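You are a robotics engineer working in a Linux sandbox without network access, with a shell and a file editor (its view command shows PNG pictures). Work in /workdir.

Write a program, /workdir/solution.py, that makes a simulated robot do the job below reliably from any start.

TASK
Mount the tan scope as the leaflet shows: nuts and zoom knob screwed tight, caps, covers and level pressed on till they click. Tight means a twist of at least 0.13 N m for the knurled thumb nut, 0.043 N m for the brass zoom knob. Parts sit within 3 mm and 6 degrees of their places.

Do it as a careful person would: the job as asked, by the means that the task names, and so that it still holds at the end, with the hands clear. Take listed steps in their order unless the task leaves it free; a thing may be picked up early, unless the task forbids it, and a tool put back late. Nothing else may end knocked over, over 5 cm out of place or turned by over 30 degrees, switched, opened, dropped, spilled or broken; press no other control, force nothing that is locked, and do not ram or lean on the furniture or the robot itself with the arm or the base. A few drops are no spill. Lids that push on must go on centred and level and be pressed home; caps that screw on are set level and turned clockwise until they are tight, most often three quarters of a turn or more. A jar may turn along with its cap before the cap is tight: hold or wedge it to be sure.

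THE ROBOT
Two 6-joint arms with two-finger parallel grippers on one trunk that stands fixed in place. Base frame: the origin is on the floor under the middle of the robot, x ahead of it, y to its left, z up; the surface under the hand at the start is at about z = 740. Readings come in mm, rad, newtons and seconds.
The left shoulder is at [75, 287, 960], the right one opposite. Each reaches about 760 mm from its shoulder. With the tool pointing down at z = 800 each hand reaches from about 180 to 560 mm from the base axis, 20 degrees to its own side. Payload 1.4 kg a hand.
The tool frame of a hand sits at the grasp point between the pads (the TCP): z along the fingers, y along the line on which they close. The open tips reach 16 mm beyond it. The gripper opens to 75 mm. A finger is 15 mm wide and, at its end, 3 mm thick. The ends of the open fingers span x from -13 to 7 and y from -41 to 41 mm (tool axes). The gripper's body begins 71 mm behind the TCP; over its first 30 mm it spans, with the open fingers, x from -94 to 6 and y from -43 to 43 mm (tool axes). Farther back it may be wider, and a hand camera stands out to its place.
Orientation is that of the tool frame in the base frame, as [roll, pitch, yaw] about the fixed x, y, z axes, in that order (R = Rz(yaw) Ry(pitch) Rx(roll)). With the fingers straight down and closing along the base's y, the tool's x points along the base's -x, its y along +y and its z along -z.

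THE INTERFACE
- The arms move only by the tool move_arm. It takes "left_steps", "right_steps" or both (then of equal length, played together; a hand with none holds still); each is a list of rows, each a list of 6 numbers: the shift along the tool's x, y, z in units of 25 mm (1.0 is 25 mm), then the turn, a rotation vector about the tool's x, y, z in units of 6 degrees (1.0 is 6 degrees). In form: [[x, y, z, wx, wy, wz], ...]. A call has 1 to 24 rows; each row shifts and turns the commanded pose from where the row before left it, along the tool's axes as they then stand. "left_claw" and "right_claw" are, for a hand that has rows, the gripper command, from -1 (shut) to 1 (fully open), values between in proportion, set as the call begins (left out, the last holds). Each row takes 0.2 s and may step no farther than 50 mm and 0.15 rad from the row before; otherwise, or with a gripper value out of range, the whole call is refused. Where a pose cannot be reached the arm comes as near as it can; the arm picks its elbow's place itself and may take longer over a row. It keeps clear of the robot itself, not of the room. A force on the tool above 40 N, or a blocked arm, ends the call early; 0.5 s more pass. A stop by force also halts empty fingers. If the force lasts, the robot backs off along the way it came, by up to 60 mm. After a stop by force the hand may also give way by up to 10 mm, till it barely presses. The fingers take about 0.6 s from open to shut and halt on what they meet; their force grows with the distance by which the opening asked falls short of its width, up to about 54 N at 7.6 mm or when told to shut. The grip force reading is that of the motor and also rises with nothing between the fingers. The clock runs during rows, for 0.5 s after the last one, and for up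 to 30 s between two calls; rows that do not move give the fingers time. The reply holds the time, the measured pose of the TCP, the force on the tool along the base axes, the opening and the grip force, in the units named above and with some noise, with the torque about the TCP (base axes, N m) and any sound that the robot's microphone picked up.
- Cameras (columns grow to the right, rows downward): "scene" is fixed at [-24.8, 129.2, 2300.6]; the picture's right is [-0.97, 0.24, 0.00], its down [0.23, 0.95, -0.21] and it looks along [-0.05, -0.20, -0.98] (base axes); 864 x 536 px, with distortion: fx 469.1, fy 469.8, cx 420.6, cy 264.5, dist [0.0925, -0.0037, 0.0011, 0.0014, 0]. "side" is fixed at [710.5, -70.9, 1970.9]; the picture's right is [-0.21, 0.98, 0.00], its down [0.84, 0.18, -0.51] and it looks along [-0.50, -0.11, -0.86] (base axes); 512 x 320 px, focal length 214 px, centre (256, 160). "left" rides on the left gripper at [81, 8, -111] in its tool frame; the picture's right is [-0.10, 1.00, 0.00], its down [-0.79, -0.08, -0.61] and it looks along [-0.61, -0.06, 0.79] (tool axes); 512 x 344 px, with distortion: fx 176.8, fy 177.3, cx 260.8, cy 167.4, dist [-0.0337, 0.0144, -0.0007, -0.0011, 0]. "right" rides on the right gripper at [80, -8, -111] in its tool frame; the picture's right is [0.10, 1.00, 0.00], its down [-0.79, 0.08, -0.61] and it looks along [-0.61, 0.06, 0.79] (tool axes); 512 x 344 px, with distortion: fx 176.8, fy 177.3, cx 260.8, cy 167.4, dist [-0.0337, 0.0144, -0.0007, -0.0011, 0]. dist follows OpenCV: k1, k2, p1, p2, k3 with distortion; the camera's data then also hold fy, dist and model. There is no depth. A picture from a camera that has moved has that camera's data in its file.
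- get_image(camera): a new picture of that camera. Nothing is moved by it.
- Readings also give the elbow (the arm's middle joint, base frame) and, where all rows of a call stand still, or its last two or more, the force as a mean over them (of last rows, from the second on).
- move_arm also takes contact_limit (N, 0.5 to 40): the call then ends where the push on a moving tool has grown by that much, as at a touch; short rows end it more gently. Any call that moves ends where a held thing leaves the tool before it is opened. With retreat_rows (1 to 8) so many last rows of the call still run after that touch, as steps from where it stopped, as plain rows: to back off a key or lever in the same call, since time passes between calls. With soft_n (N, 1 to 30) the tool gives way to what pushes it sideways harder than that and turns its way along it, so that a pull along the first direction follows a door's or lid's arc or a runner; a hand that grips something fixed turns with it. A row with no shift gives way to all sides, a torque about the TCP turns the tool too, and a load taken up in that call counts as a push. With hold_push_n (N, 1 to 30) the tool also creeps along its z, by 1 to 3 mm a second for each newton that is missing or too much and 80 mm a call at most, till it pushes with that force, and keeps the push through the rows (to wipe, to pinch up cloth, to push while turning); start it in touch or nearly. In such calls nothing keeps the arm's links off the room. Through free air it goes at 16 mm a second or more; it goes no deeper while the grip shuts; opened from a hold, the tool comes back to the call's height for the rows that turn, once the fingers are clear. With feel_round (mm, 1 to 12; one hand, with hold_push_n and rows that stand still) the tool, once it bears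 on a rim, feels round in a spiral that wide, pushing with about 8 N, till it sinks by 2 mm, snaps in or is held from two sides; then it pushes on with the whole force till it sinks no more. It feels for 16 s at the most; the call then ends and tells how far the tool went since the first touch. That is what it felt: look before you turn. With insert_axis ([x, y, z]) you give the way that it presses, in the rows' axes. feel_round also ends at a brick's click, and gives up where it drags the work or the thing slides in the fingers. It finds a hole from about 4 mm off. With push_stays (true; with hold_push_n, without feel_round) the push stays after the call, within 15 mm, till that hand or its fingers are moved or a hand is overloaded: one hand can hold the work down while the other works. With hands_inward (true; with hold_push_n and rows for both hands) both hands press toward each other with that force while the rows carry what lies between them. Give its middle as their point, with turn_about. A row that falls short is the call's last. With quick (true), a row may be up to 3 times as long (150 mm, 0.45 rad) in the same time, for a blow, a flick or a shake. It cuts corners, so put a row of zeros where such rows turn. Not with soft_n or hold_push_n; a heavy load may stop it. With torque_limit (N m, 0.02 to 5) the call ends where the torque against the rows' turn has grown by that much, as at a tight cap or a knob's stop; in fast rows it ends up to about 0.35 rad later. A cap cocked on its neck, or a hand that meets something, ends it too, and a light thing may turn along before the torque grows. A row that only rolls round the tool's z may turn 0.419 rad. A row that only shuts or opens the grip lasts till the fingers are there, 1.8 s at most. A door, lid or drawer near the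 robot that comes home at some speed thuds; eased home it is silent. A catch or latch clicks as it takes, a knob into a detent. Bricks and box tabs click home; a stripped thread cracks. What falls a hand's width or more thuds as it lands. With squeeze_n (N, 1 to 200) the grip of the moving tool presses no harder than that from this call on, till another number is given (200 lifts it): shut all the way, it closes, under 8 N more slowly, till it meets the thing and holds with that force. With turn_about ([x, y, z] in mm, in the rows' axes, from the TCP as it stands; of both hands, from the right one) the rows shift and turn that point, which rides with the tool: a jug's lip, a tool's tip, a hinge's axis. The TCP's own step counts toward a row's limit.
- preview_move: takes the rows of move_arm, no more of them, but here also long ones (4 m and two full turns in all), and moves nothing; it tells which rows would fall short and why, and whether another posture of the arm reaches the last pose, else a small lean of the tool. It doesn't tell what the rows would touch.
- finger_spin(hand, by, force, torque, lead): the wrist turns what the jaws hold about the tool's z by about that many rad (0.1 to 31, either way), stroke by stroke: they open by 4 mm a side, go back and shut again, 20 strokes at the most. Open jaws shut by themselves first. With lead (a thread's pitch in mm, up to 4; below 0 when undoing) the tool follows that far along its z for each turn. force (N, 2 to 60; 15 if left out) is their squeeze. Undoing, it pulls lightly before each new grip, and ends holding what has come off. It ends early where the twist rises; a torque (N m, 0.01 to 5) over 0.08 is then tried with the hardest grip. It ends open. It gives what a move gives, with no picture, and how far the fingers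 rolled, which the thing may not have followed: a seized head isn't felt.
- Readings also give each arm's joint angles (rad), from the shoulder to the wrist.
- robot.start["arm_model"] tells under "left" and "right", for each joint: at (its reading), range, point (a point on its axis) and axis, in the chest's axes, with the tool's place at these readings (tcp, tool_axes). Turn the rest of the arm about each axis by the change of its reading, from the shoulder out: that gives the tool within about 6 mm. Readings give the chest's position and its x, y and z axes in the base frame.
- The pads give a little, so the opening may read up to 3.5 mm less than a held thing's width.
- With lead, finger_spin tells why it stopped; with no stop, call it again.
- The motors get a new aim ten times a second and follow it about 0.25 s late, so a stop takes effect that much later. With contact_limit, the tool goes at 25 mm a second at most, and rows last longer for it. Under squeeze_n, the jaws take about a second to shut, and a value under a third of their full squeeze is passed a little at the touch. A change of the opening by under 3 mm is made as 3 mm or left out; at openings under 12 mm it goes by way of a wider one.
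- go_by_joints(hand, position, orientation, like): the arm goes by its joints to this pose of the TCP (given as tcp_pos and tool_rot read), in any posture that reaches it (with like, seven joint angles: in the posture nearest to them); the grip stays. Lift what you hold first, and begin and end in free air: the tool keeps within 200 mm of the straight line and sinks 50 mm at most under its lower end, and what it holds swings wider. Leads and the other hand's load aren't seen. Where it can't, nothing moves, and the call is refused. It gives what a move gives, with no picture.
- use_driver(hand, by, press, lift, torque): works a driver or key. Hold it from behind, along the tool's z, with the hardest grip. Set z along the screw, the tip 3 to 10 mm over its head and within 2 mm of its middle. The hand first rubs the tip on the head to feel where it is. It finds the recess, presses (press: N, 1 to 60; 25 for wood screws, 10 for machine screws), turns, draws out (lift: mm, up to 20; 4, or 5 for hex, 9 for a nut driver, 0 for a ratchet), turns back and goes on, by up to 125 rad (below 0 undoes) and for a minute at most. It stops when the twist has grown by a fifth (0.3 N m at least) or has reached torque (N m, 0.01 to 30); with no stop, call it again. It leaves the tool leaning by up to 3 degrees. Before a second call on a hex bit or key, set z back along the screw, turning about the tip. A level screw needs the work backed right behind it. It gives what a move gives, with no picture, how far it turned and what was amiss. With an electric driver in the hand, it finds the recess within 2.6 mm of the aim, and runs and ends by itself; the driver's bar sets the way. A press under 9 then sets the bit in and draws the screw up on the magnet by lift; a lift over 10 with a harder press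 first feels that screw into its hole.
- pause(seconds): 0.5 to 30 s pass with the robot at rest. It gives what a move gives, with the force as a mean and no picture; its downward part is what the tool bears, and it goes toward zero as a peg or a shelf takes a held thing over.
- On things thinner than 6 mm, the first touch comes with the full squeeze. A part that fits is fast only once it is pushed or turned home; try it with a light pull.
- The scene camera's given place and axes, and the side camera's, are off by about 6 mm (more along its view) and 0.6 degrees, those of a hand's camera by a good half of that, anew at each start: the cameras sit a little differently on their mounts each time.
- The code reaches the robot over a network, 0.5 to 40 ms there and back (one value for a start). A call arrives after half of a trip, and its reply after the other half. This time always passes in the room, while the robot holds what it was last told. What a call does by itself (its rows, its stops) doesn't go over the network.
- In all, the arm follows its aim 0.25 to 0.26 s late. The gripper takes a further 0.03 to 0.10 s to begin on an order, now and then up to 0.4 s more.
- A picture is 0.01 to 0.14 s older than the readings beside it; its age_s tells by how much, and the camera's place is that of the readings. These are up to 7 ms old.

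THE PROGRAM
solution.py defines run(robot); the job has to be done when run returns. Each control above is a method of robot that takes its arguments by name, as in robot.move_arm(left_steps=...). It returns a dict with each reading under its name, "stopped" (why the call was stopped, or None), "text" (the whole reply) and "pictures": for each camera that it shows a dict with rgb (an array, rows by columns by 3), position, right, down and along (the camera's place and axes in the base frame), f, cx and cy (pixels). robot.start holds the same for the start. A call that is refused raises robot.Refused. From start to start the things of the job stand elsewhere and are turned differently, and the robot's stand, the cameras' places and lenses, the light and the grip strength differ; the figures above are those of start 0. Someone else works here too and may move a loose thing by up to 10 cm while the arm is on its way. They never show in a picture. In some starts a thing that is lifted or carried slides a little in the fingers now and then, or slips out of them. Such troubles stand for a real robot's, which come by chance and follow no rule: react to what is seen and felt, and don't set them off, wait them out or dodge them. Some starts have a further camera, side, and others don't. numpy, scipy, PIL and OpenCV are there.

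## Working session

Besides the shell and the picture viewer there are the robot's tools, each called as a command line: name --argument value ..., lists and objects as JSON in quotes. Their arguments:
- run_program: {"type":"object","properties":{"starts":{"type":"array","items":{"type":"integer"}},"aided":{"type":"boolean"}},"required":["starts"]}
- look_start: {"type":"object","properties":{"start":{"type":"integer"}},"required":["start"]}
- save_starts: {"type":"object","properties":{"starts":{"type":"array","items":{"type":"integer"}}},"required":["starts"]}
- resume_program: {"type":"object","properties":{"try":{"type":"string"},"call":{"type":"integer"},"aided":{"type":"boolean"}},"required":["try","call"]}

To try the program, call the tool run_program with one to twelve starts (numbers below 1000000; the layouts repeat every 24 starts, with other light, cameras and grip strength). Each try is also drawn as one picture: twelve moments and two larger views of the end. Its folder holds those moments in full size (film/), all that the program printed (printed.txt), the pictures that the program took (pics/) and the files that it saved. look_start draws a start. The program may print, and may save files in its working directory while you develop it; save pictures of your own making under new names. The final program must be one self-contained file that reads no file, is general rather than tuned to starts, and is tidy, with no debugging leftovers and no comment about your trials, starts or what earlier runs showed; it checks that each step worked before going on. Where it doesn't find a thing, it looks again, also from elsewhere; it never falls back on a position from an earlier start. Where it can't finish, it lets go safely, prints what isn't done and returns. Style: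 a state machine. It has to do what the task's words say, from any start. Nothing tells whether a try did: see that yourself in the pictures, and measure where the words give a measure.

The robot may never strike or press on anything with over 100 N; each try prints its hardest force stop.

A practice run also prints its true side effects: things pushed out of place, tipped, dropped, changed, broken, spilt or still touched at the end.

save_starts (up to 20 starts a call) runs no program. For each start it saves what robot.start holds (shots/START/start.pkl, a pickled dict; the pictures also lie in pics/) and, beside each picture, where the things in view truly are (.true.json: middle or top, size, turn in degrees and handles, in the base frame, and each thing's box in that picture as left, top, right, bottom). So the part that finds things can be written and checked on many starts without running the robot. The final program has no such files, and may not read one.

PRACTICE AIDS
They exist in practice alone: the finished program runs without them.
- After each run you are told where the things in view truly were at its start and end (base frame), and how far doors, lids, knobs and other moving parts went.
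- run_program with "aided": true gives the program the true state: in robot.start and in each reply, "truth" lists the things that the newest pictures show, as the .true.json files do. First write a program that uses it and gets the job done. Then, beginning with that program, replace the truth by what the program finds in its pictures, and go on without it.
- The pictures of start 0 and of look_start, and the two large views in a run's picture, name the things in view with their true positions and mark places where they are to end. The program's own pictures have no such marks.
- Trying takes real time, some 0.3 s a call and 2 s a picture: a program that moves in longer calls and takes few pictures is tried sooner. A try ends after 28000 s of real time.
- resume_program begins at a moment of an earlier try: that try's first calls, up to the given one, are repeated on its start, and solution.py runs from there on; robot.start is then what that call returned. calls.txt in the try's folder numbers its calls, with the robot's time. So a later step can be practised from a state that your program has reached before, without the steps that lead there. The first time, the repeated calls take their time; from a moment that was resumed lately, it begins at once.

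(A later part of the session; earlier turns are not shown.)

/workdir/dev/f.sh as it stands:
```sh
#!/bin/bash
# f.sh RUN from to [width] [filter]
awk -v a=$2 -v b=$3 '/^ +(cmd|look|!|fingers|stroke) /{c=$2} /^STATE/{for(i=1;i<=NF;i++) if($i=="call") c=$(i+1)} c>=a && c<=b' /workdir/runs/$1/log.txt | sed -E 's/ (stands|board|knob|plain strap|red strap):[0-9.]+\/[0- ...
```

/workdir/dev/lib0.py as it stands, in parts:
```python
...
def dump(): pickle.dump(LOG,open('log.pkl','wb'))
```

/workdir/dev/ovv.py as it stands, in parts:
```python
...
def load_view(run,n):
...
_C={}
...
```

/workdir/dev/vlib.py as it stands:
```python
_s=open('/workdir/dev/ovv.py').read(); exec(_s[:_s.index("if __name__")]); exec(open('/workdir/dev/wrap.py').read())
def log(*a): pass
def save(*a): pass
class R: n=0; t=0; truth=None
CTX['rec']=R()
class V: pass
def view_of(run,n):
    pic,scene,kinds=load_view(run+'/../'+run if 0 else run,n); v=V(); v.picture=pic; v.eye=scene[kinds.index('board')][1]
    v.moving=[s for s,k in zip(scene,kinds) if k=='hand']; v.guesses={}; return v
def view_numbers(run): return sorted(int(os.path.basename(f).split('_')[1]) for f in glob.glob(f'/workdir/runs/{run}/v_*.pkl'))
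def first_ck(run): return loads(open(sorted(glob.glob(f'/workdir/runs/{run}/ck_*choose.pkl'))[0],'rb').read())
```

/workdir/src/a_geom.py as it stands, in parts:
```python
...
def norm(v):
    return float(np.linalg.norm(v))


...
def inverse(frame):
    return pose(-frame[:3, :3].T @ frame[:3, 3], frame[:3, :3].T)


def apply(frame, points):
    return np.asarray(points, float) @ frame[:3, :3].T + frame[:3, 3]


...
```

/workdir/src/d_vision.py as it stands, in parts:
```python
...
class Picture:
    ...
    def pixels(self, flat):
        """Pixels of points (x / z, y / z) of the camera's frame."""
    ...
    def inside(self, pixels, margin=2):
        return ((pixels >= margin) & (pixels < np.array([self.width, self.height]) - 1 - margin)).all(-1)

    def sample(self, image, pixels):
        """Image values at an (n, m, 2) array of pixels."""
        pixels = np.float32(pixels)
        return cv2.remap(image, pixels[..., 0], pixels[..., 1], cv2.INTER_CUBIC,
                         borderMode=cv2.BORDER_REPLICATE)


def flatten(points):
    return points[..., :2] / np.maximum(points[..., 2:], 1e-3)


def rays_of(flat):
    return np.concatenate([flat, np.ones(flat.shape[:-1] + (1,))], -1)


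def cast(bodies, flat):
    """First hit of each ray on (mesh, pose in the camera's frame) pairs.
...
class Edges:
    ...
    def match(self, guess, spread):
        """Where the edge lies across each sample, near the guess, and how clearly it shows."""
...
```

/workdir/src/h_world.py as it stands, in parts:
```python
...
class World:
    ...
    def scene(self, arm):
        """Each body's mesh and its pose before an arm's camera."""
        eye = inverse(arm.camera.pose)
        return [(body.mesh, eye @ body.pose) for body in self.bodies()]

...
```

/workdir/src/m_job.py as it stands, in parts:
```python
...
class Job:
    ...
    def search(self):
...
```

```bash
cd /workdir; sed -n 95,229p src/b_mesh.py; dev/f.sh 027_start15 903 925 170 'cmd|held'
```

```text
def block(xs, ys, zs, material, quiet=False):
    outline = [(xs[0], zs[0]), (xs[1], zs[0]), (xs[1], zs[1]), (xs[0], zs[1])]
    return prism(outline, ys[0], ys[1], material, quiet)


def loft(sections, material, quiet=False):
    """A solid through rectangles (z, x from, x to, y from, y to), lowest z first."""
    vertices = [(x, y, z) for z, x0, x1, y0, y1 in sections
                for x, y in ((x0, y0), (x1, y0), (x1, y1), (x0, y1))]
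    top = len(vertices) - 4
    faces = [(0, 2, 1), (0, 3, 2), (top, top + 1, top + 2), (top, top + 2, top + 3)]
    for base, k in itertools.product(range(0, top, 4), range(4)):
        a, b = base + k, base + (k + 1) % 4
        faces += [(a, b, b + 4), (a, b + 4, a + 4)]
    return Solid(vertices, faces, [material] * len(faces), quiet)


def arc(radius, start, end, centre_z=0.0, steps=12):
    return [(radius * math.cos(a), centre_z + radius * math.sin(a))
            for a in np.linspace(start, end, steps + 1)]


class Mesh:
    """Several solids as one shape, with the edges that can show in a picture."""

    def __init__(self, solids, folds=1, swell=0.25):
        """folds: in how many equal ways it can be turned about z; swell: by how many
        pixels its outline may seem too wide or too narrow."""
        self.spins = np.array([pose(rotation=rot(Z, 360 * k / folds)) for k in range(folds)])
        self.round, self.swell = folds > 2, swell
        starts = np.cumsum([0] + [len(solid.vertices) for solid in solids])
        self.vertices = np.vstack([solid.vertices for solid in solids])
        self.faces = np.vstack([solid.faces + start for solid, start in zip(solids, starts)])
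        self.materials = np.concatenate([solid.materials for solid in solids])
        quiet = np.concatenate([[solid.quiet] * len(solid.faces) for solid in solids])
        corners = self.vertices[self.faces]
        self.normals = unit(np.cross(corners[:, 1] - corners[:, 0], corners[:, 2] - corners[:, 0]))
        self.centre = (self.vertices.min(0) + self.vertices.max(0)) / 2
        self.radius = np.linalg.norm(self.vertices - self.centre, axis=1).max()
        sides = {}
        for index in np.flatnonzero(~quiet):
            a, b, c = self.faces[index]
            for edge in ((a, b), (b, c), (c, a)):
                sides.setdefault((min(edge), max(edge)), []).append(index)
        table = np.array([edge + tuple(pair) for edge, pair in sides.items() if len(pair) == 2],
                         int).reshape(-1, 4)
        bend = (self.normals[table[:, 2]] * self.normals[table[:, 3]]).sum(1)
        painted = self.materials[table[:, 2]] != self.materials[table[:, 3]]
        keep = painted | (bend < 0.9999)
        self.edges, self.edge_faces = table[keep, :2], table[keep, 2:]
        self.sharp = (painted | (bend < math.cos(40 * DEG)))[keep]

    def nearest_spin(self, frame, model):
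        """Of the frames in which the mesh looks the same, the one turned least from the model."""
        if self.round:
            return pose(frame[:3, 3], align(model[:3, 2], frame[:3, 2]) @ model[:3, :3])
        return max(frame @ self.spins, key=lambda spun: (spun[:3, :3] * model[:3, :3]).sum())

    def turn_between(self, frame, model):
        return norm(twist_between(self.nearest_spin(frame, model), model)[3:]) / DEG

    def hull(self):
        return Hull(self.vertices)

    def colours(self):
        """The materials that cover a good part of it."""
        corners = self.vertices[self.faces]
        areas = np.linalg.norm(np.cross(corners[:, 1] - corners[:, 0], corners[:, 2] - corners[:, 0]), axis=1)
        return np.flatnonzero(np.bincount(self.materials, areas) > 0.16 * areas.sum())

    def cloud(self):
        """Points all over the surface, about 3 mm apart."""
        corners = self.vertices[self.faces]
        longest = np.linalg.norm(corners - np.roll(corners, 1, 1), axis=2).max(1)
        points = [self.vertices]
        for triangle, count in zip(corners, np.ceil(longest / 2.5).astype(int)):
            a, b = np.triu_indices(count + 1)
            points.append(np.c_[a, b - a, count - b] @ triangle / count)
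        points = np.vstack(points)
        return points[np.unique(np.rint(points / 3), axis=0, return_index=True)[1]]

    def rests(self):
        """Poses in which it can lie on the plane z = 0; those that look alike count once."""
        corners = self.vertices[self.faces]
        volumes = np.linalg.det(corners)
        weight_at = volumes @ corners.sum(1) / (4 * volumes.sum())
        found = []
        for plane in np.unique(ConvexHull(self.vertices).equations.round(4), axis=0):
            frame = pose((0, 0, -plane[3]), align(plane[:3], -Z))
            points = apply(frame, self.vertices)
            foot = ConvexHull(points[points[:, 2] < 0.45, :2], qhull_options="QJ")
            margin = -(foot.equations @ np.r_[apply(frame, weight_at)[:2], 1]).max()
            if margin > 0.3 and -plane[3] < 100:
                found.append((margin, frame))
        kept = []
        for _, frame in sorted(found, key=lambda rest: -rest[0]):
            ups = (frame @ self.spins)[:, 2, :3]
            if all((ups @ other[2, :3]).max() < math.cos(12 * DEG) for other in kept):
                kept.append(frame)
        return kept


class Hull:
    """A convex piece for clearance checks."""

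    def __init__(self, points):
        hull = ConvexHull(points)
        self.corners = hull.points[hull.vertices]
        self.planes = np.unique(hull.equations.round(5), axis=0)
        self.low, self.high = self.corners.min(0), self.corners.max(0)

    def gaps(self, points):
        """A lower bound of the distance of each point, a column each; below zero inside."""
        return (self.planes[:, :3] @ points + self.planes[:, 3:]).max(0)

    def distance(self, points, limit):
        """The gap to the nearest point, up to the limit."""
        return self.gaps(within(points, self.low - limit, self.high + limit)).min(initial=limit)


def within(points, low, high):
    """Those of the points, a column each, that lie in a box."""
    return points.compress(((points > low[:, None]) & (points < high[:, None])).all(0), 1)


def box_corners(xs, ys, zs):
    return np.array(list(itertools.product(xs, ys, zs)), float)


 held [0.0 0.0 0.1|-0.0 0.5 0.0] bel [-5.1 -0.1 119.7] true [-4 0 118] y69 t178
 held [-0.0 0.0 0.2|-0.0 0.4 0.0] bel [-4.1 -1.3 107.3] true [-4 -1 105] y69 t178
 cmd 914 h 16.5 f 0 off [-0.2 0.1 17.1] rot [0.3 0.1 0.3] F [-1. 1. 1.] bel [-4.4 -1.1 106.3] true [-3 -1 104] y69 t179
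 cmd 915 h 14.2 f 0 off [0.1 0.4 15.3] rot [0.3 -0.3 0.2] F [-1. 0. 4.] bel [-4. -0.9 104.5] true [-2 -1 103] y69 t178
 cmd 916 h 11.8 f 0 off [1. 0.8 15.2] rot [0.7 -0.8 0.1] F [-0. 1. 2.] bel [-3.1 -0.4 104.3] true [-1 -1 103] y69 t178
 cmd 917 h 9.5 f 0 off [1.6 1.5 15.1] rot [1. -1.3 0.1] F [-2. -1. 4.] bel [-2.5 0.2 104.3] true [0 0 103] y69 t177
 cmd 918 h 14.1 f 5 off [-0.5 0.1 14.4] rot [-0. -0.3 0.2] F [-0. -1. 6.] bel [-4.6 -1.1 103.5] true [-2 -1 103] y69 t178
 cmd 919 h 13.4 f 0 off [-0.1 -0.4 15.2] rot [0.1 -0.4 -0.1] F [-0. 1. 3.] bel [-4.2 -1.6 104.3] true [-3 -1 103] y69 t178
 held [0.6 0.1 -0.8|0.0 -0.0 -0.0] bel [-4.2 -1.2 104.2] true [-3 -1 103] y69 t178
 cmd 922 h 19.5 f 0 off [-1.1 0.6 20.] rot [0.1 -0.4 0.1] F [0. 1. -1.] bel [-5. -0.7 109.1] true [-3 -1 107] y69 t178
 cmd 923 h 9.0 f 0 off [1.4 1.9 15.4] rot [0.8 -1.3 0.2] F [-2. -1. 5.] bel [-2.4 0.5 104.6] true [-1 0 103] y69 t177
 cmd 924 h 19.5 f 0 off [-0.3 -0.8 19.5] rot [0. -0.3 0.1] F [2. 1. -2.] bel [-4.3 -2.1 108.7] true [-3 -2 106] y69 t178
 cmd 925 h 9.0 f 0 off [2.3 0.5 15.1] rot [0.9 -1.4 0.1] F [-1. -1. 3.] bel [-1.5 -0.8 104.3] true [0 -1 103] y69 t177
```

```bash
cd /workdir; export OMP_NUM_THREADS=1; cat > dev/t30.py <<'E'
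exec(open('/workdir/dev/vlib.py').read())
CUP={'large cap':(16.9,10,12),'small cap':(14,9.7,9.5),'big cover':(29,8.7,26),'small cover':(23.6,8.7,21)}
def face_stat(pic,scene,i,kind):
    R,top,bore=CUP[kind]; mesh,fr=scene[i]
    eye=inverse(fr)[:3,3]; end=np.sign(eye[2]); d=norm(eye); cos=(abs(eye[2])-top)/norm(eye-(0,0,end*top))
    if cos<0.2 or d>340 or fr[2,3]<40: return None
    px=d/177
    g=np.mgrid[-1:1:21j,-1:1:21j].reshape(2,-1).T; g=g[np.hypot(*g.T)<1]
    pts=apply(fr,np.c_[g*R,np.full(len(g),end*top)]); fl=flatten(pts); pix=pic.pixels(fl)
    # margin: a sample counts if all its neighbours at 1.7 px are on the face
    ok=pic.inside(pix,4)&(np.abs(fl)<1.6).all(1)
    if ok.sum()<50: return None
    undo=inverse(fr)
    for a in np.arange(6)*np.pi/3:
        f2=fl+np.array([np.cos(a),np.sin(a)])*1.8/177
        ray=rays_of(f2)@undo[:3,:3].T; t=(end*top-eye[2])/ray[:,2]; p=eye+ray*t[:,None]
        ok&=np.hypot(p[:,0],p[:,1])<R
        ok&=cast([s for k,s in enumerate(scene) if k!=i],f2)[0]>t-1
    if ok.sum()<50: return None
    L=np.log(np.maximum(pic.sample(pic.opponent,pix[ok][None])[0,:,0],0)+25); A=np.c_[g[ok],np.ones(ok.sum())]
    res=L-A@np.linalg.lstsq(A,L,rcond=None)[0]
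    return end,cos,d,ok.mean(),res.std(),np.ptp(np.percentile(L,(4,96))),np.exp(L.mean())-25
out=[]
for run in sys.argv[1:]:
    share={}
    for l in open(f'/workdir/runs/{run}/log.txt'):
        m=re.match(r' +look (\d+)',l)
        if m: share[int(m[1])]={k:float(s) for k,s in re.findall(r'((?:large|small|big) (?:cap|cover)):([0-9.]+)/',l)}
    ns=[n for n in view_numbers(run) if n>0]
    for n in ns[:40:2]+ns[40:-60:6]+ns[-60:]:
        try: pic,scene,kinds=load_view(run,n)
        except Exception as e: continue
        for i,k in enumerate(kinds):
            if k in CUP and share.get(n,{}).get(k,0)>0.25:
                s=face_stat(pic,scene,i,k)
                if s: out.append((run,n,k,*s))
    _C.clear()
pickle.dump(out,open('/tmp/faces_%s.pkl'%sys.argv[1],'wb'))
E
(python3 dev/t30.py 027_start12 027_start17 027_start18 027_start19 026_start1 026_start2 & python3 dev/t30.py 027_start21 027_start23 026_start5 026_start6 026_start7 026_start11; wait); python3 - <<'E'
import pickle,glob,numpy as np
D=sum((pickle.load(open(f,'rb')) for f in glob.glob('/tmp/faces_*.pkl')),[])
np.set_printoptions(precision=3,suppress=True,linewidth=200)
for k in ('large cap','small cap','big cover','small cover'):
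  for end in (1,-1):
    for lo,hi in ((.2,.4),(.4,.7),(.7,1.1)):
        a=np.array([d[3:] for d in D if d[2]==k and d[3]==end and lo<=d[4]<hi])
        if len(a): print(k,'closed' if end>0 else 'open',lo,len(a),'std',np.percentile(a[:,4],(0,10,50,90,100)),'ptp',np.percentile(a[:,5],(0,10,50,90,100)))
E
```

```text
large cap closed 0.2 46 std [0.01  0.014 0.024 0.036 0.044] ptp [0.041 0.066 0.113 0.182 0.356]
large cap closed 0.4 116 std [0.016 0.021 0.027 0.039 0.094] ptp [0.066 0.09  0.122 0.197 0.455]
large cap closed 0.7 231 std [0.018 0.022 0.032 0.061 0.103] ptp [0.071 0.093 0.149 0.432 0.934]
small cap closed 0.2 104 std [0.013 0.018 0.026 0.035 0.055] ptp [0.039 0.068 0.112 0.17  0.245]
small cap closed 0.4 36 std [0.015 0.019 0.033 0.043 0.052] ptp [0.053 0.065 0.111 0.163 0.258]
small cap closed 0.7 59 std [0.018 0.026 0.039 0.045 0.057] ptp [0.064 0.1   0.144 0.177 0.206]
small cap open 0.2 8 std [0.124 0.18  0.221 0.256 0.278] ptp [0.499 0.683 0.879 1.008 1.039]
small cap open 0.4 1 std [0.239 0.239 0.239 0.239 0.239] ptp [0.948 0.948 0.948 0.948 0.948]
small cap open 0.7 18 std [0.217 0.225 0.242 0.255 0.258] ptp [0.633 0.643 0.673 0.745 0.854]
big cover closed 0.2 13 std [0.008 0.009 0.019 0.03  0.031] ptp [0.058 0.077 0.1   0.17  0.205]
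big cover closed 0.4 77 std [0.013 0.021 0.03  0.042 0.053] ptp [0.073 0.098 0.126 0.202 0.257]
big cover closed 0.7 98 std [0.015 0.025 0.036 0.053 0.061] ptp [0.065 0.116 0.207 0.342 0.392]
big cover open 0.2 16 std [0.069 0.096 0.113 0.14  0.147] ptp [0.409 0.481 0.65  0.747 0.783]
big cover open 0.4 51 std [0.069 0.09  0.118 0.16  0.185] ptp [0.386 0.452 0.585 0.702 0.778]
big cover open 0.7 112 std [0.06  0.09  0.144 0.17  0.198] ptp [0.264 0.368 0.61  0.764 0.844]
small cover closed 0.2 9 std [0.012 0.013 0.02  0.022 0.024] ptp [0.096 0.114 0.143 0.177 0.178]
small cover closed 0.4 86 std [0.01  0.015 0.021 0.028 0.03 ] ptp [0.036 0.04  0.076 0.147 0.166]
small cover open 0.2 42 std [0.076 0.086 0.192 0.241 0.265] ptp [0.358 0.401 0.888 0.978 1.039]
small cover open 0.4 11 std [0.053 0.116 0.164 0.196 0.21 ] ptp [0.415 0.593 0.778 0.892 0.897]
small cover open 0.7 13 std [0.081 0.098 0.148 0.166 0.177] ptp [0.309 0.379 0.568 0.644 0.657]
```

```bash
cd /workdir; sed -n 1,40p src/b_mesh.py | grep -A28 "^LOOKS"; dev/f.sh 027_start16 0 9999 150 'STATE (assist|insert|set_aside|recover|inspect)|ENTER|brace|TROUBLE|!' | awk '/assist small cap/{f=1} f' | awk '/ENTER/{n++; if(n%4!=1 && $0~/False/) next} {print}' | head -50
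```

```text
LOOKS = {
    "unknown": ((115, 112, 108), 9.0, 9.0, 8),
    "table": ((160, 124, 84), 0.26, 0.05, 9),
    "green": ((127, 142, 119), 0.20, 0.025, 5),
    "black": ((37, 37, 38), 0.33, 0.05, 6),
    "steel": ((106, 107, 108), 0.42, 0.04, 35),
    "plate": ((89, 91, 94), 0.30, 0.035, 5),
    "tan": ((125, 102, 68), 0.27, 0.04, 7),
    "brass": ((114, 88, 28), 0.32, 0.09, 14),
    "orange": ((132, 60, 23), 0.36, 0.11, 7),
    "red": ((120, 37, 32), 0.30, 0.12, 7),
    "lime": ((165, 185, 72), 0.25, 0.12, 12),
    "wood": ((112, 88, 56), 0.36, 0.05, 7),
    "finger": ((42, 41, 37), 0.42, 0.07, 5),
    "hole": ((18, 17, 17), 0.45, 0.15, 6),
    "label": ((165, 158, 146), 0.30, 0.05, 20),
}
MATERIAL = {name: index for index, name in enumerate(LOOKS)}


class Solid:
    """Triangles with one material each; 'quiet' solids hide things but give no edges."""

    def __init__(self, vertices, faces, materials, quiet=False):
        self.vertices = np.array(vertices, float)
        self.faces = np.array(faces, int)
        self.materials = np.array([MATERIAL[name] for name in materials])
        self.quiet = quiet

STATE assist small cap call 801 t 1217 cpu 99
 brace_pose right (([29., -59., 109.]), ([0. , 0.5 , -0.87]), ([-1., 0., 0.])) 0.1s
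 braced [-1.9 0.5 -2.6|0.6 0.2 0.3] F [-1. -4.2 18.9]
STATE insert small cap call 812 t 1228 cpu 99
 ! 831 left ['heard: snap']
 ! 834 left ['heard: pop']
 ! 841 left ['heard: snap']
 ! 844 left ['heard: pop']
 ! 851 left ['heard: snap']
 ENTER small cap True aim [-0. 0.] h -3.6
STATE assist big cover call 882 t 1325 cpu 105
 brace_pose left (([-6., 5., 114.]), ([0.38, -0.32, -0.87]), ([-0.66, 0.56, -0.5])) 0.0s
 braced [-1.7 1.4 -2.7|0.3 0.1 -0.2] F [-1.8 1.8 21.1]
STATE insert big cover call 892 t 1338 cpu 105
 ENTER big cover False aim [-0.6 0.5] h 19.8
 ENTER big cover False aim [1.5 -1.] h 17.6
TROUBLE insert the big cover doesn't go on
STATE recover big cover call 1368 t 1784 cpu 117
STATE set_aside big cover call 1372 t 1794 cpu 117
STATE assist big cover call 1416 t 1837 cpu 123
 brace_pose left (([-6., 5., 114.]), ([0.38, -0.32, -0.87]), ([-0.66, 0.56, -0.5])) 0.0s
 braced [-1.2 1.2 -2.8|0.2 -0.2 0.5] F [-3. 3. 22.8]
STATE insert big cover call 1426 t 1850 cpu 124
 ENTER big cover False aim [0. -0.] h 16.1
 ENTER big cover False aim [0.8 1.1] h 17.1
 ENTER big cover False aim [-1. -1.9] h 18.7
TROUBLE insert the big cover doesn't go on
STATE recover big cover call 1799 t 2186 cpu 134
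STATE set_aside big cover call 1803 t 2195 cpu 134
STATE assist big cover call 1842 t 2239 cpu 139
 brace_pose left (([-6., 5., 114.]), ([0.38, -0.32, -0.87]), ([-0.66, 0.56, -0.5])) 0.0s
 braced [-1.8 1.4 -3.6|0.1 -0.1 -0.2] F [-3.1 3.2 23.2]
STATE insert big cover call 1853 t 2252 cpu 140
 ENTER big cover False aim [-0.6 0.5] h 18.5
 ENTER big cover False aim [1.5 -1.] h 16.1
TROUBLE insert the big cover doesn't go on
STATE recover big cover call 2337 t 2726 cpu 150
STATE set_aside big cover call 2341 t 2735 cpu 150
STATE set_aside big cover call 2377 t 2774 cpu 156
STATE assist big cover call 2423 t 2841 cpu 164
 brace_pose left (([-2., 8., 114.]), ([0.15, -0.53, -0.84]), ([-0.74, -0.62, 0.26])) 0.0s
 braced [-2.7 0.5 -3.6|-0.6 0.2 -0.8] F [-0.8 3.8 21.]
STATE insert big cover call 2433 t 2854 cpu 164
 ! 2459 right ['heard: snap']
 ENTER big cover True aim [-0. 0.] h -1.6
STATE assist small cover call 2478 t 2906 cpu 167
 brace_pose right (([-4., -1., 114.]), ([0.24, 0.09, -0.97]), ([-0.91, -0.33, -0.26])) 0.0s
 braced [-1.7 -1.8 -0.8|-0.5 0.5 -0.2] F [-1.6 -0.5 23.9]
STATE insert small cover call 2487 t 2916 cpu 168
 ! 2514 left ['heard: snap']
```

```bash
cd /workdir; dev/f.sh 027_start22 0 9999 150 'STATE (assist|insert|set_aside|recover|inspect)|ENTER|brace|TROUBLE|!' | awk '/assist small cap/{f=1} f' | awk '/ENTER/{n++; if(n%4!=1 && $0~/False/) next} {print}' | head -60
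```

```text
STATE assist small cap call 998 t 1455 cpu 121
 brace_pose right (([29., -59., 109.]), ([0. , 0.5 , -0.87]), ([-1., 0., 0.])) 0.0s
 braced [-0.6 -0.1 -2.9|0.8 0.3 0.5] F [3. -0.8 17.8]
STATE insert small cap call 1009 t 1469 cpu 121
 ! 1029 left ['heard: snap']
 ! 1030 left ['heard: pop']
 ! 1039 left ['heard: snap']
 ! 1041 left ['heard: pop']
 ENTER small cap False aim [0. -0.] h 17.3
 ! 1086 left ['heard: snap']
 ! 1088 left ['heard: pop']
 ! 1097 left ['heard: snap']
 ! 1098 left ['heard: pop']
 ! 1202 left ['heard: snap']
 ! 1203 left ['heard: pop']
 ! 1253 left ['heard: snap']
 ! 1255 left ['heard: pop']
 ENTER small cap False aim [0.1 -1.1] h 17.0
 ! 1304 left ['heard: snap']
 ! 1306 left ['heard: pop']
 ! 1314 left ['heard: snap']
 ! 1316 left ['heard: pop']
 ! 1366 left ['heard: snap']
 ! 1368 left ['heard: pop']
 ! 1376 left ['heard: snap']
 ! 1378 left ['heard: pop']
 ! 1386 left ['heard: snap']
 ! 1388 left ['heard: pop']
 ! 1423 left ['heard: snap']
 ! 1425 left ['heard: pop']
 ! 1433 left ['heard: snap']
 ! 1435 left ['heard: pop']
 ! 1489 left ['heard: snap']
 ! 1491 left ['heard: pop']
 ! 1500 left ['heard: snap']
 ! 1502 left ['heard: pop']
 ENTER small cap False aim [-0.5 1.9] h 16.8
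 ! 1552 left ['heard: snap']
 ! 1554 left ['heard: pop']
TROUBLE insert the small cap doesn't go on
STATE recover small cap call 1581 t 2100 cpu 135
STATE set_aside small cap call 1585 t 2110 cpu 135
STATE assist small cap call 1614 t 2141 cpu 138
 brace_pose right (([27., -60., 110.]), ([0.22, 0.5 , -0.84]), ([-0.97, 0. , -0.26])) 0.0s
 braced [-2.2 -0.1 -3.9|0.3 0.1 0.7] F [-2.5 -4.3 19.6]
STATE insert small cap call 1624 t 2154 cpu 139
 ! 1642 left ['heard: snap']
 ENTER small cap True aim [0. 0.] h -0.3
STATE assist big cover call 1662 t 2199 cpu 142
 brace_pose left (([-3., 2., 114.]), ([0.2 , -0.17, -0.97]), ([-0.74, 0.62, -0.26])) 0.0s
 braced [-0.8 0.8 -1.0|0.4 -0.1 0.2] F [-1.9 1.2 25.]
STATE insert big cover call 1674 t 2212 cpu 142
 ! 1728 right ['heard: snap']
 ENTER big cover True aim [-0. 0.] h -1.6
 ! 1747 left stopped in row 6 (left hand): the held thing left the tool; the commanded pose is now the measured one []
TROUBLE carry the left arm was stopped on its way
STATE recover small cover call 1747 t 2296 cpu 145
STATE assist small cover call 1766 t 2326 cpu 147
 brace_pose right (([-4., -3., 115.]), ([0.32, 0.16, -0.93]), ([-0.91, 0.33, -0.26])) 0.0s
 braced [-1.9 -1.2 -2.9|-0.2 0.3 0.4] F [-4. -3.7 21.7]
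```

```bash
cd /workdir; dev/f.sh 027_start22 990 1045 175 'plan|cmd|held|!' ; grep "plan small cap" runs/027_start22/log.txt | cut -c1-250;  dev/f.sh 027_start22 1624 1650 175 'plan|cmd|held|!' | tail -14
```

```text
 held [0.7 -0.1 -0.9|-0.0 0.0 -0.0] bel [-71.4 281.5 44.4] true [-71 280 44] y-89 t90
 held [0.5 -0.1 -0.6|0.0 0.2 0.0] bel [-55.7 1.4 60.5] true [-56 1 60] y-90 t91
 held [0.5 -0.1 -0.6|0.0 0.2 0.0] bel [-47.5 1.1 60.2] true [-48 1 60] y-90 t91
 cmd 1013 h 14.8 f 0 off [0.7 -0.8 15.1] rot [0.1 -0.1 0.1] F [1. 2. 2.] bel [-45.3 0.3 61.] true [-45 0 60] y-90 t91
 cmd 1014 h 12.4 f 0 off [-0.8 0.3 12.5] rot [0.2 -0.1 -0.3] F [1. 1. 2.] bel [-42.7 1.4 59.6] true [-43 1 59] y-90 t91
 cmd 1015 h 10.0 f 0 off [-0.5 -0.4 10.1] rot [0. -0. -0.1] F [-1. 3. 2.] bel [-40.3 0.8 59.8] true [-40 0 59] y-90 t91
 cmd 1016 h 7.6 f 0 off [-0.4 0.1 8.1] rot [-0.2 0.1 -0.1] F [-0. 2. 3.] bel [-38.2 1.3 59.9] true [-38 1 59] y-90 t91
 cmd 1017 h 5.1 f 0 off [-0.3 -0.3 5.9] rot [-0.2 0.1 -0.1] F [0. 1. 2.] bel [-36. 0.9 60.1] true [-36 1 60] y-90 t91
 cmd 1018 h 2.7 f 0 off [-0.4 -0.3 3.3] rot [-0.2 0.1 -0.1] F [1. 1. 2.] bel [-33.5 0.9 60.] true [-33 1 60] y-90 t91
 cmd 1019 h 0.3 f 0 off [-0.5 0.2 2.] rot [-0.3 0.2 -0.1] F [0. 2. 1.] bel [-32.2 1.4 59.9] true [-32 1 59] y-90 t91
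 cmd 1020 h -2.1 f 0 off [-1.1 -0.2 1.] rot [-0.1 0.4 -0.2] F [3. -1. 1.] bel [-31.1 1. 59.3] true [-31 1 59] y-90 t91
 cmd 1021 h -4.6 f 0 off [-1.1 0.5 0.8] rot [0.1 0.8 -0.2] F [3. 1. 4.] bel [-31. 1.7 59.3] true [-31 1 59] y-90 t90
 cmd 1022 h -0.2 f 7 off [0.7 1.3 -1.7] rot [0.1 -0.2 0.] F [1. -2. 3.] bel [-28.5 2.5 61.1] true [-31 1 59] y-90 t91
 cmd 1023 h -2.0 f 10 off [1.1 1.8 -2.6] rot [0.7 -0.1 0.2] F [-1. 3. 11.] bel [-27.6 3. 61.5] true [-31 1 60] y-90 t91
 cmd 1024 h -2.0 f 13 off [1.7 1.6 -3.1] rot [0.6 -0.2 0.2] F [0. -1. 11.] bel [-27.1 2.9 62.1] true [-31 1 60] y-90 t91
 cmd 1025 h -2.0 f 16 off [2.1 1.7 -3.6] rot [0.6 -0.2 0.2] F [-1. 1. 14.] bel [-26.6 2.9 62.5] true [-31 1 60] y-90 t91
 cmd 1026 h -2.0 f 19 off [2.5 1.7 -5.] rot [0.6 -0.1 0.3] F [-3. 2. 21.] bel [-25.3 2.9 62.9] true [-30 1 60] y-90 t91
 cmd 1027 h -2.0 f 22 off [3.4 1.9 -6.2] rot [0.6 -0.6 0.2] F [1. -3. 17.] bel [-24. 3.1 63.9] true [-30 1 60] y-90 t91
 cmd 1028 h -2.0 f 25 off [4.9 2.3 -8.3] rot [0.6 -0.7 0.4] F [-2. -1. 18.] bel [-21.9 3.5 65.4] true [-28 1 61] y-90 t91
 ! 1029 left ['heard: snap']
 cmd 1029 h -2.0 f 28 off [6.1 3.8 -12.6] rot [1.4 -1.8 -0.6] F [-7. 4. 20.] bel [-17.6 5. 66.7] true [-24 3 62] y-91 t89
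 ! 1030 left ['heard: pop']
 cmd 1030 h -2.0 f 19 off [3.4 4.4 -8.7] rot [1.4 -1. -0.8] F [-3. 1. 14.] bel [-21.5 5.6 63.9] true [-27 3 61] y-91 t88
 cmd 1031 h -2.0 f 11 off [1.6 3.9 -6.4] rot [1.4 -0.7 -0.7] F [-2. 4. 13.] bel [-23.8 5.2 62.1] true [-27 3 60] y-91 t88
 cmd 1032 h -2.0 f 3 off [-0. 2.2 -3.6] rot [0.9 -0.3 -0.4] F [1. 4. 3.] bel [-26.6 3.4 60.4] true [-28 2 59] y-90 t88
 cmd 1033 h -2.0 f 7 off [0.7 1.9 -4.5] rot [1.1 -0.4 -0.7] F [-0. 3. 9.] bel [-25.7 3.1 61.2] true [-28 3 60] y-91 t88
 cmd 1034 h -2.0 f 10 off [1. 2.3 -5.4] rot [1.1 -0.6 -0.7] F [-0. 3. 10.] bel [-24.8 3.5 61.5] true [-27 3 60] y-91 t88
 cmd 1035 h -2.0 f 13 off [2.1 2.8 -6.4] rot [1.1 -0.6 -1.] F [-3. -0. 10.] bel [-23.9 4. 62.6] true [-27 3 60] y-91 t88
 cmd 1036 h -2.0 f 16 off [2.3 3.3 -7.4] rot [1.3 -1. -0.8] F [-1. 0. 11.] bel [-22.8 4.5 62.8] true [-27 3 60] y-91 t88
 cmd 1037 h -2.0 f 19 off [3. 2.6 -8.] rot [1.4 -0.9 -0.9] F [-4. 4. 16.] bel [-22.3 3.8 63.5] true [-27 3 60] y-91 t88
 cmd 1038 h -2.0 f 22 off [4. 3. -9.1] rot [1.4 -1.2 -0.8] F [-2. -2. 12.] bel [-21.2 4.3 64.5] true [-28 3 61] y-91 t88
 ! 1039 left ['heard: snap']
 cmd 1039 h -2.0 f 25 off [5. 3.5 -11.1] rot [1.5 -1.5 -0.8] F [-5. 2. 19.] bel [-19.2 4.7 65.5] true [-27 3 61] y-91 t88
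 cmd 1040 h -2.0 f 17 off [3.4 4.3 -9.8] rot [1.5 -1.6 -0.8] F [-2. -0. 12.] bel [-20.5 5.5 63.9] true [-27 3 61] y-91 t88
 ! 1041 left ['heard: pop']
 cmd 1041 h -2.0 f 10 off [1.9 3.8 -6.9] rot [1.3 -1. -0.6] F [-0. 3. 10.] bel [-23.3 5. 62.4] true [-28 3 60] y-91 t88
 cmd 1042 h -2.0 f 3 off [0.4 2.5 -4.4] rot [0.6 -0.7 -0.2] F [-1. 3. 3.] bel [-25.8 3.8 60.8] true [-28 3 59] y-90 t88
 cmd 1043 h -2.0 f 7 off [1.6 3. -5.8] rot [1. -0.9 -0.3] F [-0. -2. 2.] bel [-24.5 4.2 62.1] true [-28 3 60] y-90 t88
 cmd 1044 h -2.0 f 5 off [0.4 2.6 -5.1] rot [0.9 -0.7 -0.4] F [0. 4. 7.] bel [-25.1 3.8 60.9] true [-28 2 59] y-90 t88
 cmd 1045 h -2.0 f 4 off [0.5 2.4 -5.1] rot [0.8 -0.7 -0.5] F [0. -0. 1.] bel [-25.1 3.7 61.] true [-28 2 59] y-90 t88
  plan small cap [-71. 282.  15.] left Seat cost 8.0 (0.6 4.2 3.1) w 28 take z,x [ 0.48  0.01 -0.88] [-0.88 -0.01 -0.48] leave [ 0.5   0.   -0.87] [-0.87 -0.01 -0.5 ] 0.3s
  plan small cap [-73. 165.  14.] left Seat cost 5.2 (0.6 1.7 2.9) w 28 take z,x [ 0.26 -0.72 -0.65] [-0.12  0.64 -0.76] leave [ 0.75 -0.11 -0.65] [-0.64  0.09 -0.76] 0.3s
 cmd 1634 h 12.1 f 0 off [0.9 -0.2 12.] rot [-0.2 -0. -0.1] F [0. -0. 2.] bel [-19.3 12.4 61.1] true [-18 12 60] y-100 t91
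 cmd 1635 h 9.8 f 0 off [0.7 -0.5 10.3] rot [-0.3 -0. -0.2] F [1. 0. 2.] bel [-17.7 11.8 61.] true [-17 11 60] y-100 t91
 cmd 1636 h 7.4 f 0 off [0.5 -0.3 6.7] rot [-0.4 0. -0.3] F [1. 1. 2.] bel [-14.1 11.4 60.9] true [-13 11 60] y-100 t92
 cmd 1637 h 5.0 f 0 off [0.6 -0.2 5.4] rot [-0.2 -0. -0.1] F [0. 1. 2.] bel [-12.7 11.3 60.9] true [-12 11 59] y-100 t91
 cmd 1638 h 2.6 f 0 off [0.5 -0.4 2.4] rot [-0.3 0. -0.2] F [0. 1. 1.] bel [-9.8 10.7 60.9] true [-9 10 59] y-100 t92
 cmd 1639 h 0.2 f 0 off [0.1 -0.2 1.6] rot [-0.1 0.3 -0.2] F [2. 1. 3.] bel [-9. 10.7 60.5] true [-9 10 59] y-100 t91
 cmd 1640 h -2.2 f 0 off [-0.3 0.2 1.2] rot [0.2 0.8 -0.3] F [5. -0. 8.] bel [-8.6 11. 60.] true [-9 10 59] y-100 t91
 cmd 1641 h -4.6 f 0 off [-1.5 0.8 0.8] rot [0.6 1. -0.3] F [15. -1. 14.] bel [-8.1 11.3 58.7] true [-8 10 58] y-100 t90
 ! 1642 left ['heard: snap']
 cmd 1642 h -0.2 f 7 off [1.3 1.5 -1.4] rot [0.3 -0.2 0.5] F [2. 2. 10.] bel [-5.7 12.1 61.5] true [-7 10 59] y-99 t91
 cmd 1643 h -2.0 f 5 off [1. 1.5 -1.4] rot [0.3 0. 0.6] F [3. 0. 9.] bel [-5.8 12.1 61.2] true [-7 10 59] y-99 t91
 cmd 1644 h -2.0 f 4 off [0.6 0.7 -0.8] rot [0.2 0.4 0.3] F [4. -1. 11.] bel [-6.5 11.3 60.8] true [-7 10 59] y-99 t91
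 cmd 1645 h -1.8 f 3 off [0.1 0.7 -0.3] rot [0. 0.3 0.4] F [8. -2. 8.] bel [-7. 11.3 60.3] true [-7 10 59] y-99 t91
 plan big cover [-75. -164. 30.] right Seat cost 2.7 (0.0 0.3 2.4) w 58 take z,x [-0. 0.76 -0.65] [-0.01 -0.65 -0.76] leave [0.33 0.72 -0.61] [0.16 -0.68 -0.72] 0.2s
```

```bash
cd /workdir; grep "plan big cover" runs/027_start16/log.txt | cut -c1-250; dev/f.sh 027_start16 875 925 175 'plan|cmd|held|!|look' | sed -E 's/ (nut|level|hand|large cap|small cap|small cover):[0-9.]+\/[0-9]+//g' | head -48
```

```text
  plan big cover [ -75. -165.   30.] right Seat cost 4.5 (0.0 1.8 2.7) w 58 take z,x [ 0.15  0.5  -0.85] [ 0.07 -0.87 -0.5 ] leave [ 0.3   0.5  -0.82] [ 0.17 -0.87 -0.47] 0.3s
  plan big cover [ -76. -199.    9.] right Seat cost 7.2 (0.0 3.5 3.7) w 58 take z,x [ 0.09  0.49 -0.87] [0.17 0.85 0.5 ] leave [-0.08  0.87 -0.49] [-0.15 -0.5  -0.85] 0.2s
  plan big cover [-104.  -95.    9.] right Seat cost 12.8 (0.0 4.5 8.3) w 58 take z,x [ 0.31 -0.38 -0.87] [ 0.56 -0.66  0.49] leave [-0.08  0.87 -0.49] [-0.16 -0.5  -0.85] 1.4s
  plan big cover [-105.  -94.    9.] right Seat cost 14.8 (0.0 10.3 4.5) w 58 take z,x [-0.01  0.64 -0.77] [-0.   -0.77 -0.64] leave [ 0.22  0.76 -0.6 ] [-0.26  0.64  0.72] 1.5s
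  plan big cover [-86. 155.  10.] right Site cost 12.7 (0.0 3.4 2.7) w 58 take z,x [ 0.42 -0.27 -0.87] [ 0.73 -0.47  0.5 ] leave [ 0.58  0.64 -0.5 ] [-0.42 -0.3  -0.86] 2.3s
  plan big cover [-85. 156.  29.] right Seat cost 5.9 (0.0 1.0 4.9) w 58 take z,x [ 0.29  0.18 -0.94] [-0.65 -0.68 -0.33] leave [-0.   -0.34 -0.94] [ 0.    0.94 -0.34] 0.1s
 look 879 right [-0.2 -0.2 -0.6|0.1 0.0 0.3] jig:0.25/38 scope:0.71/174 big cover:0.84/104 jig [-1.9 0.3 0.7|-0.2 -0.2 0.1] 0.2s
 held [-0.4 0.1 0.9|-0.1 -0.6 -0.0] bel [-76.5 -202.2 33.9] true [-75 -201 33] y1 t178
 look 882 right [-0.6 -1.9 -0.6|0.3 0.0 0.0] jig:0.43/72 big cover:0.69/73 jig [-1.8 0.3 0.7|-0.2 -0.2 0.1] 0.2s
 held [-0.5 0.1 1.0|-0.1 -0.6 -0.0] bel [-2.9 -188.6 61.4] true [-2 -188 61] y180 t90
 look 884 left [-1.0 -1.5 -0.5|0.0 0.0 -0.2] jig:0.66/179 scope:0.68/174 big 
 look 887 left [1.1 -0.2 0.2|0.0 -0.0 -0.0] jig:0.63/211 scope:0.65/192 big c
 look 895 right [-2.0 -0.3 0.3|0.1 0.1 0.1] jig:0.45/79 big cover:0.65/71 jig [-1.8 0.4 0.7|-0.2 -0.2 0.1] 0.2s
 held [-0.6 0.0 1.4|-0.1 0.3 -0.0] bel [-4.1 -177.6 60.3] true [-3 -177 59] y180 t90
 look 897 right [-1.4 -0.2 0.7|0.0 0.2 0.0] jig:0.64/51 big cover:0.63/71 jig [-1.2 1.1 0.7|-0.1 -0.2 0.0] 0.2s
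 held [-0.6 0.0 1.4|-0.1 0.5 -0.0] bel [-3.2 -178. 61.1] true [-2 -177 60] y180 t90
 look 899 right [-1.6 0.2 0.9|0.1 0.0 0.2] jig:0.42/83 big cover:0.61/73 jig [-1.2 1.3 0.6|-0.1 -0.2 0.0] 0.2s
 held [-0.5 0.0 1.4|-0.1 0.8 -0.0] bel [-2.3 -176.8 62.2] true [-1 -176 62] y180 t89
 cmd 905 h 16.0 f 0 off [-1.1 -0.9 15.9] rot [0. 0.2 0.2] F [3. -1. 2.] bel [-2.8 -174.5 60.] true [-4 -174 60] y180 t89
 cmd 906 h 13.7 f 0 off [-0.9 -0.2 14.5] rot [-0. 0.1 0.4] F [2. -1. 1.] bel [-2.6 -173.1 60.8] true [-4 -172 60] y180 t89
 cmd 907 h 11.4 f 0 off [-0.3 0.2 13.2] rot [-0.1 0.2 0.3] F [3. -2. 4.] bel [-2. -171.8 61.1] true [-4 -172 60] y180 t89
 cmd 908 h 9.1 f 0 off [-0.3 -1.2 12.6] rot [-0.6 0.1 0.3] F [1. -0. 3.] bel [-2. -171.2 59.8] true [-3 -172 60] y180 t89
 cmd 909 h 6.8 f 0 off [-0.2 -3. 12.1] rot [-1.1 -0.1 0.5] F [-2. 1. 2.] bel [-1.9 -170.6 58.] true [-3 -171 58] y-180 t90
 cmd 910 h 11.1 f 5 off [-0. -1.7 11.4] rot [-0.4 -0.1 0.7] F [-3. -1. 2.] bel [-1.7 -170. 59.3] true [-3 -172 59] y-180 t89
 cmd 911 h 10.4 f 0 off [-0.8 -3.4 12.3] rot [-0.5 -0.3 0.5] F [2. -1. 1.] bel [-2.5 -170.9 57.6] true [-3 -172 57] y-180 t89
 look 912 right [-1.3 -1.3 0.2|0.1 0.1 0.0] jig:0.47/73 big cover:0.65/73 jig [-1.2 1.4 0.6|-0.1 -0.2 -0.0] 0.2s
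 held [-0.5 0.0 1.4|-0.1 1.1 -0.1] bel [-3.8 -172.2 57.9] true [-3 -172 57] y-180 t89
 cmd 913 h 18.3 f 0 off [-0.9 0.2 18.] rot [-0.4 -0.2 0.4] F [-1. -0. -0.] bel [-2.8 -176.5 61.1] true [-4 -175 61] y-180 t89
 cmd 914 h 7.8 f 0 off [-0.7 -1. 13.] rot [-0.9 -0.3 0.3] F [-3. 2. 4.] bel [-2.5 -171.4 60.] true [-4 -172 60] y180 t90
 cmd 915 h 18.3 f 0 off [-0.3 -1.5 18.9] rot [-0.5 -0.3 0.5] F [-3. 1. -0.] bel [-2.1 -177.4 59.5] true [-3 -176 60] y-180 t89
 cmd 916 h 7.8 f 0 off [0.2 -2.9 12.9] rot [-0.9 -0.4 0.4] F [3. 1. 5.] bel [-1.6 -171.4 58.1] true [-3 -172 58] y180 t90
 cmd 917 h 18.3 f 0 off [1.4 0.5 19.] rot [-0.4 -0.3 0.5] F [-2. 1. -1.] bel [-0.5 -177.5 61.5] true [-2 -176 62] y-180 t89
 cmd 918 h 7.8 f 0 off [0.8 -1.8 12.4] rot [-1.1 -0.4 0.4] F [2. 2. 6.] bel [-1. -170.9 59.1] true [-2 -171 59] y180 t90
 cmd 919 h 18.3 f 0 off [-1.5 -0.6 18.6] rot [-0.5 -0.3 0.5] F [-1. 1. -1.] bel [-3.4 -177. 60.3] true [-4 -176 61] y-180 t89
 cmd 920 h 7.8 f 0 off [-1.9 -1.5 12.6] rot [-0.9 -0.4 0.5] F [2. 1. 6.] bel [-3.7 -171. 59.4] true [-5 -172 59] y180 t90
 cmd 921 h 18.3 f 0 off [1.7 -1.3 19.1] rot [-0.4 -0.3 0.4] F [-2. 0. -2.] bel [-0.2 -177.6 59.7] true [-1 -176 60] y-180 t89
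 cmd 922 h 7.8 f 0 off [0.8 -3.4 12.3] rot [-1. -0.3 0.3] F [-2. 1. 4.] bel [-1. -170.8 57.6] true [-2 -172 58] y180 t90
 cmd 923 h 18.3 f 0 off [-0.9 1.4 19.5] rot [-0.5 -0.3 0.4] F [-2. 0. -1.] bel [-2.8 -178. 62.3] true [-4 -177 63] y-180 t89
 cmd 924 h 7.8 f 0 off [-1. 0. 12.] rot [-1. -0.5 0.3] F [1. 0. 6.] bel [-2.9 -170.5 60.9] true [-4 -171 61] y180 t90
 cmd 925 h 18.3 f 0 off [-0.7 -2.7 18.2] rot [-0.3 -0.1 0.3] F [-2. 0. -1.] bel [-2.5 -176.6 58.2] true [-4 -176 58] y-180 t89
```

```bash
cd /workdir; cat > dev/t31.py <<'E'
import sys,re,glob
for d in sys.argv[1:]:
    L=open(d+'/log.txt').read().split('\n'); step=None; out={}; lean={}
    for i,l in enumerate(L):
        m=re.match(r'STATE insert (.*) call',l)
        if m: step=m[1]; out.setdefault(step,[]).append('|'+lean.get(step,''))
        m=re.match(r'  plan (\D+) \[.*leave \[(.*?)\]',l)
        if m: lean[m[1]]=','.join('%.1f'%float(x) for x in m[2].split())
        m=re.search(r"heard: (snap|pop)",l)
        if m and step:
            c=re.search(r'cmd \d+ h (\S+) f (\d+)',L[i+1])
            out[step].append(m[1][0]+(c[2] if c else '?'))
    print(d[5:],' ; '.join(k+' '+' '.join(v[:9]) for k,v in out.items() if 'c' in k and k not in('scope',) or k=='level')[:330])
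E
python3 dev/t31.py runs/026_start* runs/027_start{12,16,17,18,19,21,22,23}
```

```text
026_start0 
026_start1 large cap |0.2,-0.3,-0.9 s10 ; small cap |0.5,-0.0,-0.9 s13 ; big cover |0.3,0.2,-0.9 s19 ; small cover |0.9,-0.0,-0.5 s22 ; level |-0.0,0.0,-1.0 s10
026_start10 large cap |-0.0,0.0,-1.0 s0 ; small cap |0.3,0.0,-0.9 s13 ; big cover |0.3,0.3,-0.9 s22 ; small cover |0.8,0.0,-0.7 s19 ; level |-0.0,0.0,-1.0 s0
026_start11 large cap |0.1,-0.1,-1.0 s0 ; small cap |0.5,-0.0,-0.9 s13 p0 s? ; big cover |0.3,0.3,-0.9 s28 ; small cover |0.9,-0.0,-0.5 s0 ; level |-0.0,-0.0,-1.0 s10
026_start2 large cap |-0.0,0.0,-1.0 s0 ; small cap |0.5,0.0,-0.9 s16 ; big cover |0.2,0.7,-0.7 s16 ; small cover |0.6,0.0,-0.8 s28 ; level |-0.0,0.0,-1.0 s13
026_start3 large cap |0.0,-0.0,-1.0 s0 ; small cap |0.5,0.0,-0.9 s16 p0 ; big cover |0.2,0.8,-0.6 s19 ; small cover |0.2,-0.0,-1.0 s25 ; level |0.2,0.0,-1.0 s10 p0
026_start4 large cap |-0.1,-0.2,-1.0 s7 ; small cap |0.5,0.0,-0.9 s16 p0 s? ; big cover |0.2,0.6,-0.7 s22 ; small cover |0.8,0.0,-0.7 s22
026_start5 large cap |-0.1,-0.2,-1.0 s0 ; small cap |0.5,-0.0,-0.9 s13 ; big cover |0.3,0.6,-0.7 s22 ; small cover |0.6,-0.0,-0.8 s22 ; level |-0.0,0.0,-1.0 s10
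026_start6 large cap |-0.0,-0.0,-1.0 s0 ; small cap |0.5,-0.0,-0.9 s13 ; big cover |0.3,0.2,-0.9 s22 ; small cover |0.9,-0.0,-0.4 s22 ; level |-0.0,0.0,-1.0 s0
026_start7 large cap |-0.0,-0.0,-1.0 s7 ; small cap |0.5,0.3,-0.8 s10 ; big cover |0.3,0.2,-0.9 s22 ; small cover |0.8,0.0,-0.7 s19 ; level |-0.0,0.0,-1.0 s0
026_start8 large cap |0.3,0.2,-0.9 s13
026_start9 
027_start12 large cap |-0.0,0.0,-1.0 s7 ; small cap |0.5,0.0,-0.9 s13 ; big cover |0.3,0.6,-0.7 s22 ; small cover |0.6,-0.0,-0.8 s22 ; level |0.3,-0.0,-0.9 s13 p? s16 p3 s19 p3 s16
027_start16 large cap |-0.1,-0.2,-1.0 s7 ; small cap |0.5,-0.0,-0.9 s13 p3 s25 p3 s25 ; big cover |-0.1,0.9,-0.5 |-0.1,0.9,-0.5 |0.2,0.8,-0.6 |-0.0,-0.3,-0.9 s10 ; small cover |0.9,0.0,-0.5 s19 ; level |-0.0,0.0,-1.0 s10
027_start17 large cap |-0.0,0.2,-1.0 s10 ; small cap |0.6,-0.0,-0.8 s13 ; big cover |0.3,0.6,-0.7 s22 ; small cover |0.9,0.0,-0.5 s22 ; level |0.2,-0.0,-1.0 s10
027_start18 large cap |0.3,0.1,-0.9 s7 ; small cap |0.5,-0.0,-0.9 s13 ; big cover |0.3,0.5,-0.8 s22 ; small cover |0.9,-0.0,-0.5 s22 ; level |-0.0,-0.0,-1.0 s10
027_start19 large cap |0.0,-0.0,-1.0 s0 ; small cap |0.5,-0.0,-0.9 s16 ; big cover |0.3,0.6,-0.7 s16 ; small cover |0.7,-0.0,-0.8 s22 ; level |-0.0,-0.0,-1.0 s10
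027_start21 large cap |-0.0,-0.2,-1.0 s0 ; small cap |0.6,-0.0,-0.8 s10 ; big cover |0.2,0.8,-0.6 s22 ; small cover |0.8,-0.0,-0.7 s25 ; level |0.6,-0.0,-0.8 s10
027_start22 large cap |0.6,0.0,-0.8 s10 ; small cap |0.5,0.0,-0.9 s28 p19 s25 p10 s28 p11 s17 p10 ; big cover |0.3,0.7,-0.6 s19 ; small cover |0.8,-0.1,-0.7 |-0.0,-0.0,-1.0 |0.2,-0.5,-0.8 |0.6,-0.8,-0.3 |-0.1,-0.6,-0.8 |0.7,-0.6,-0.5 |0.3,-0.1,-0.9
027_start23 large cap |0.0,-0.0,-1.0 s7 ; small cap |0.5,0.0,-0.9 s10 ; big cover |0.3,0.5,-0.8 s22 ; small cover |0.9,0.0,-0.5 s22 ; level |-0.0,0.0,-1.0 s7
```

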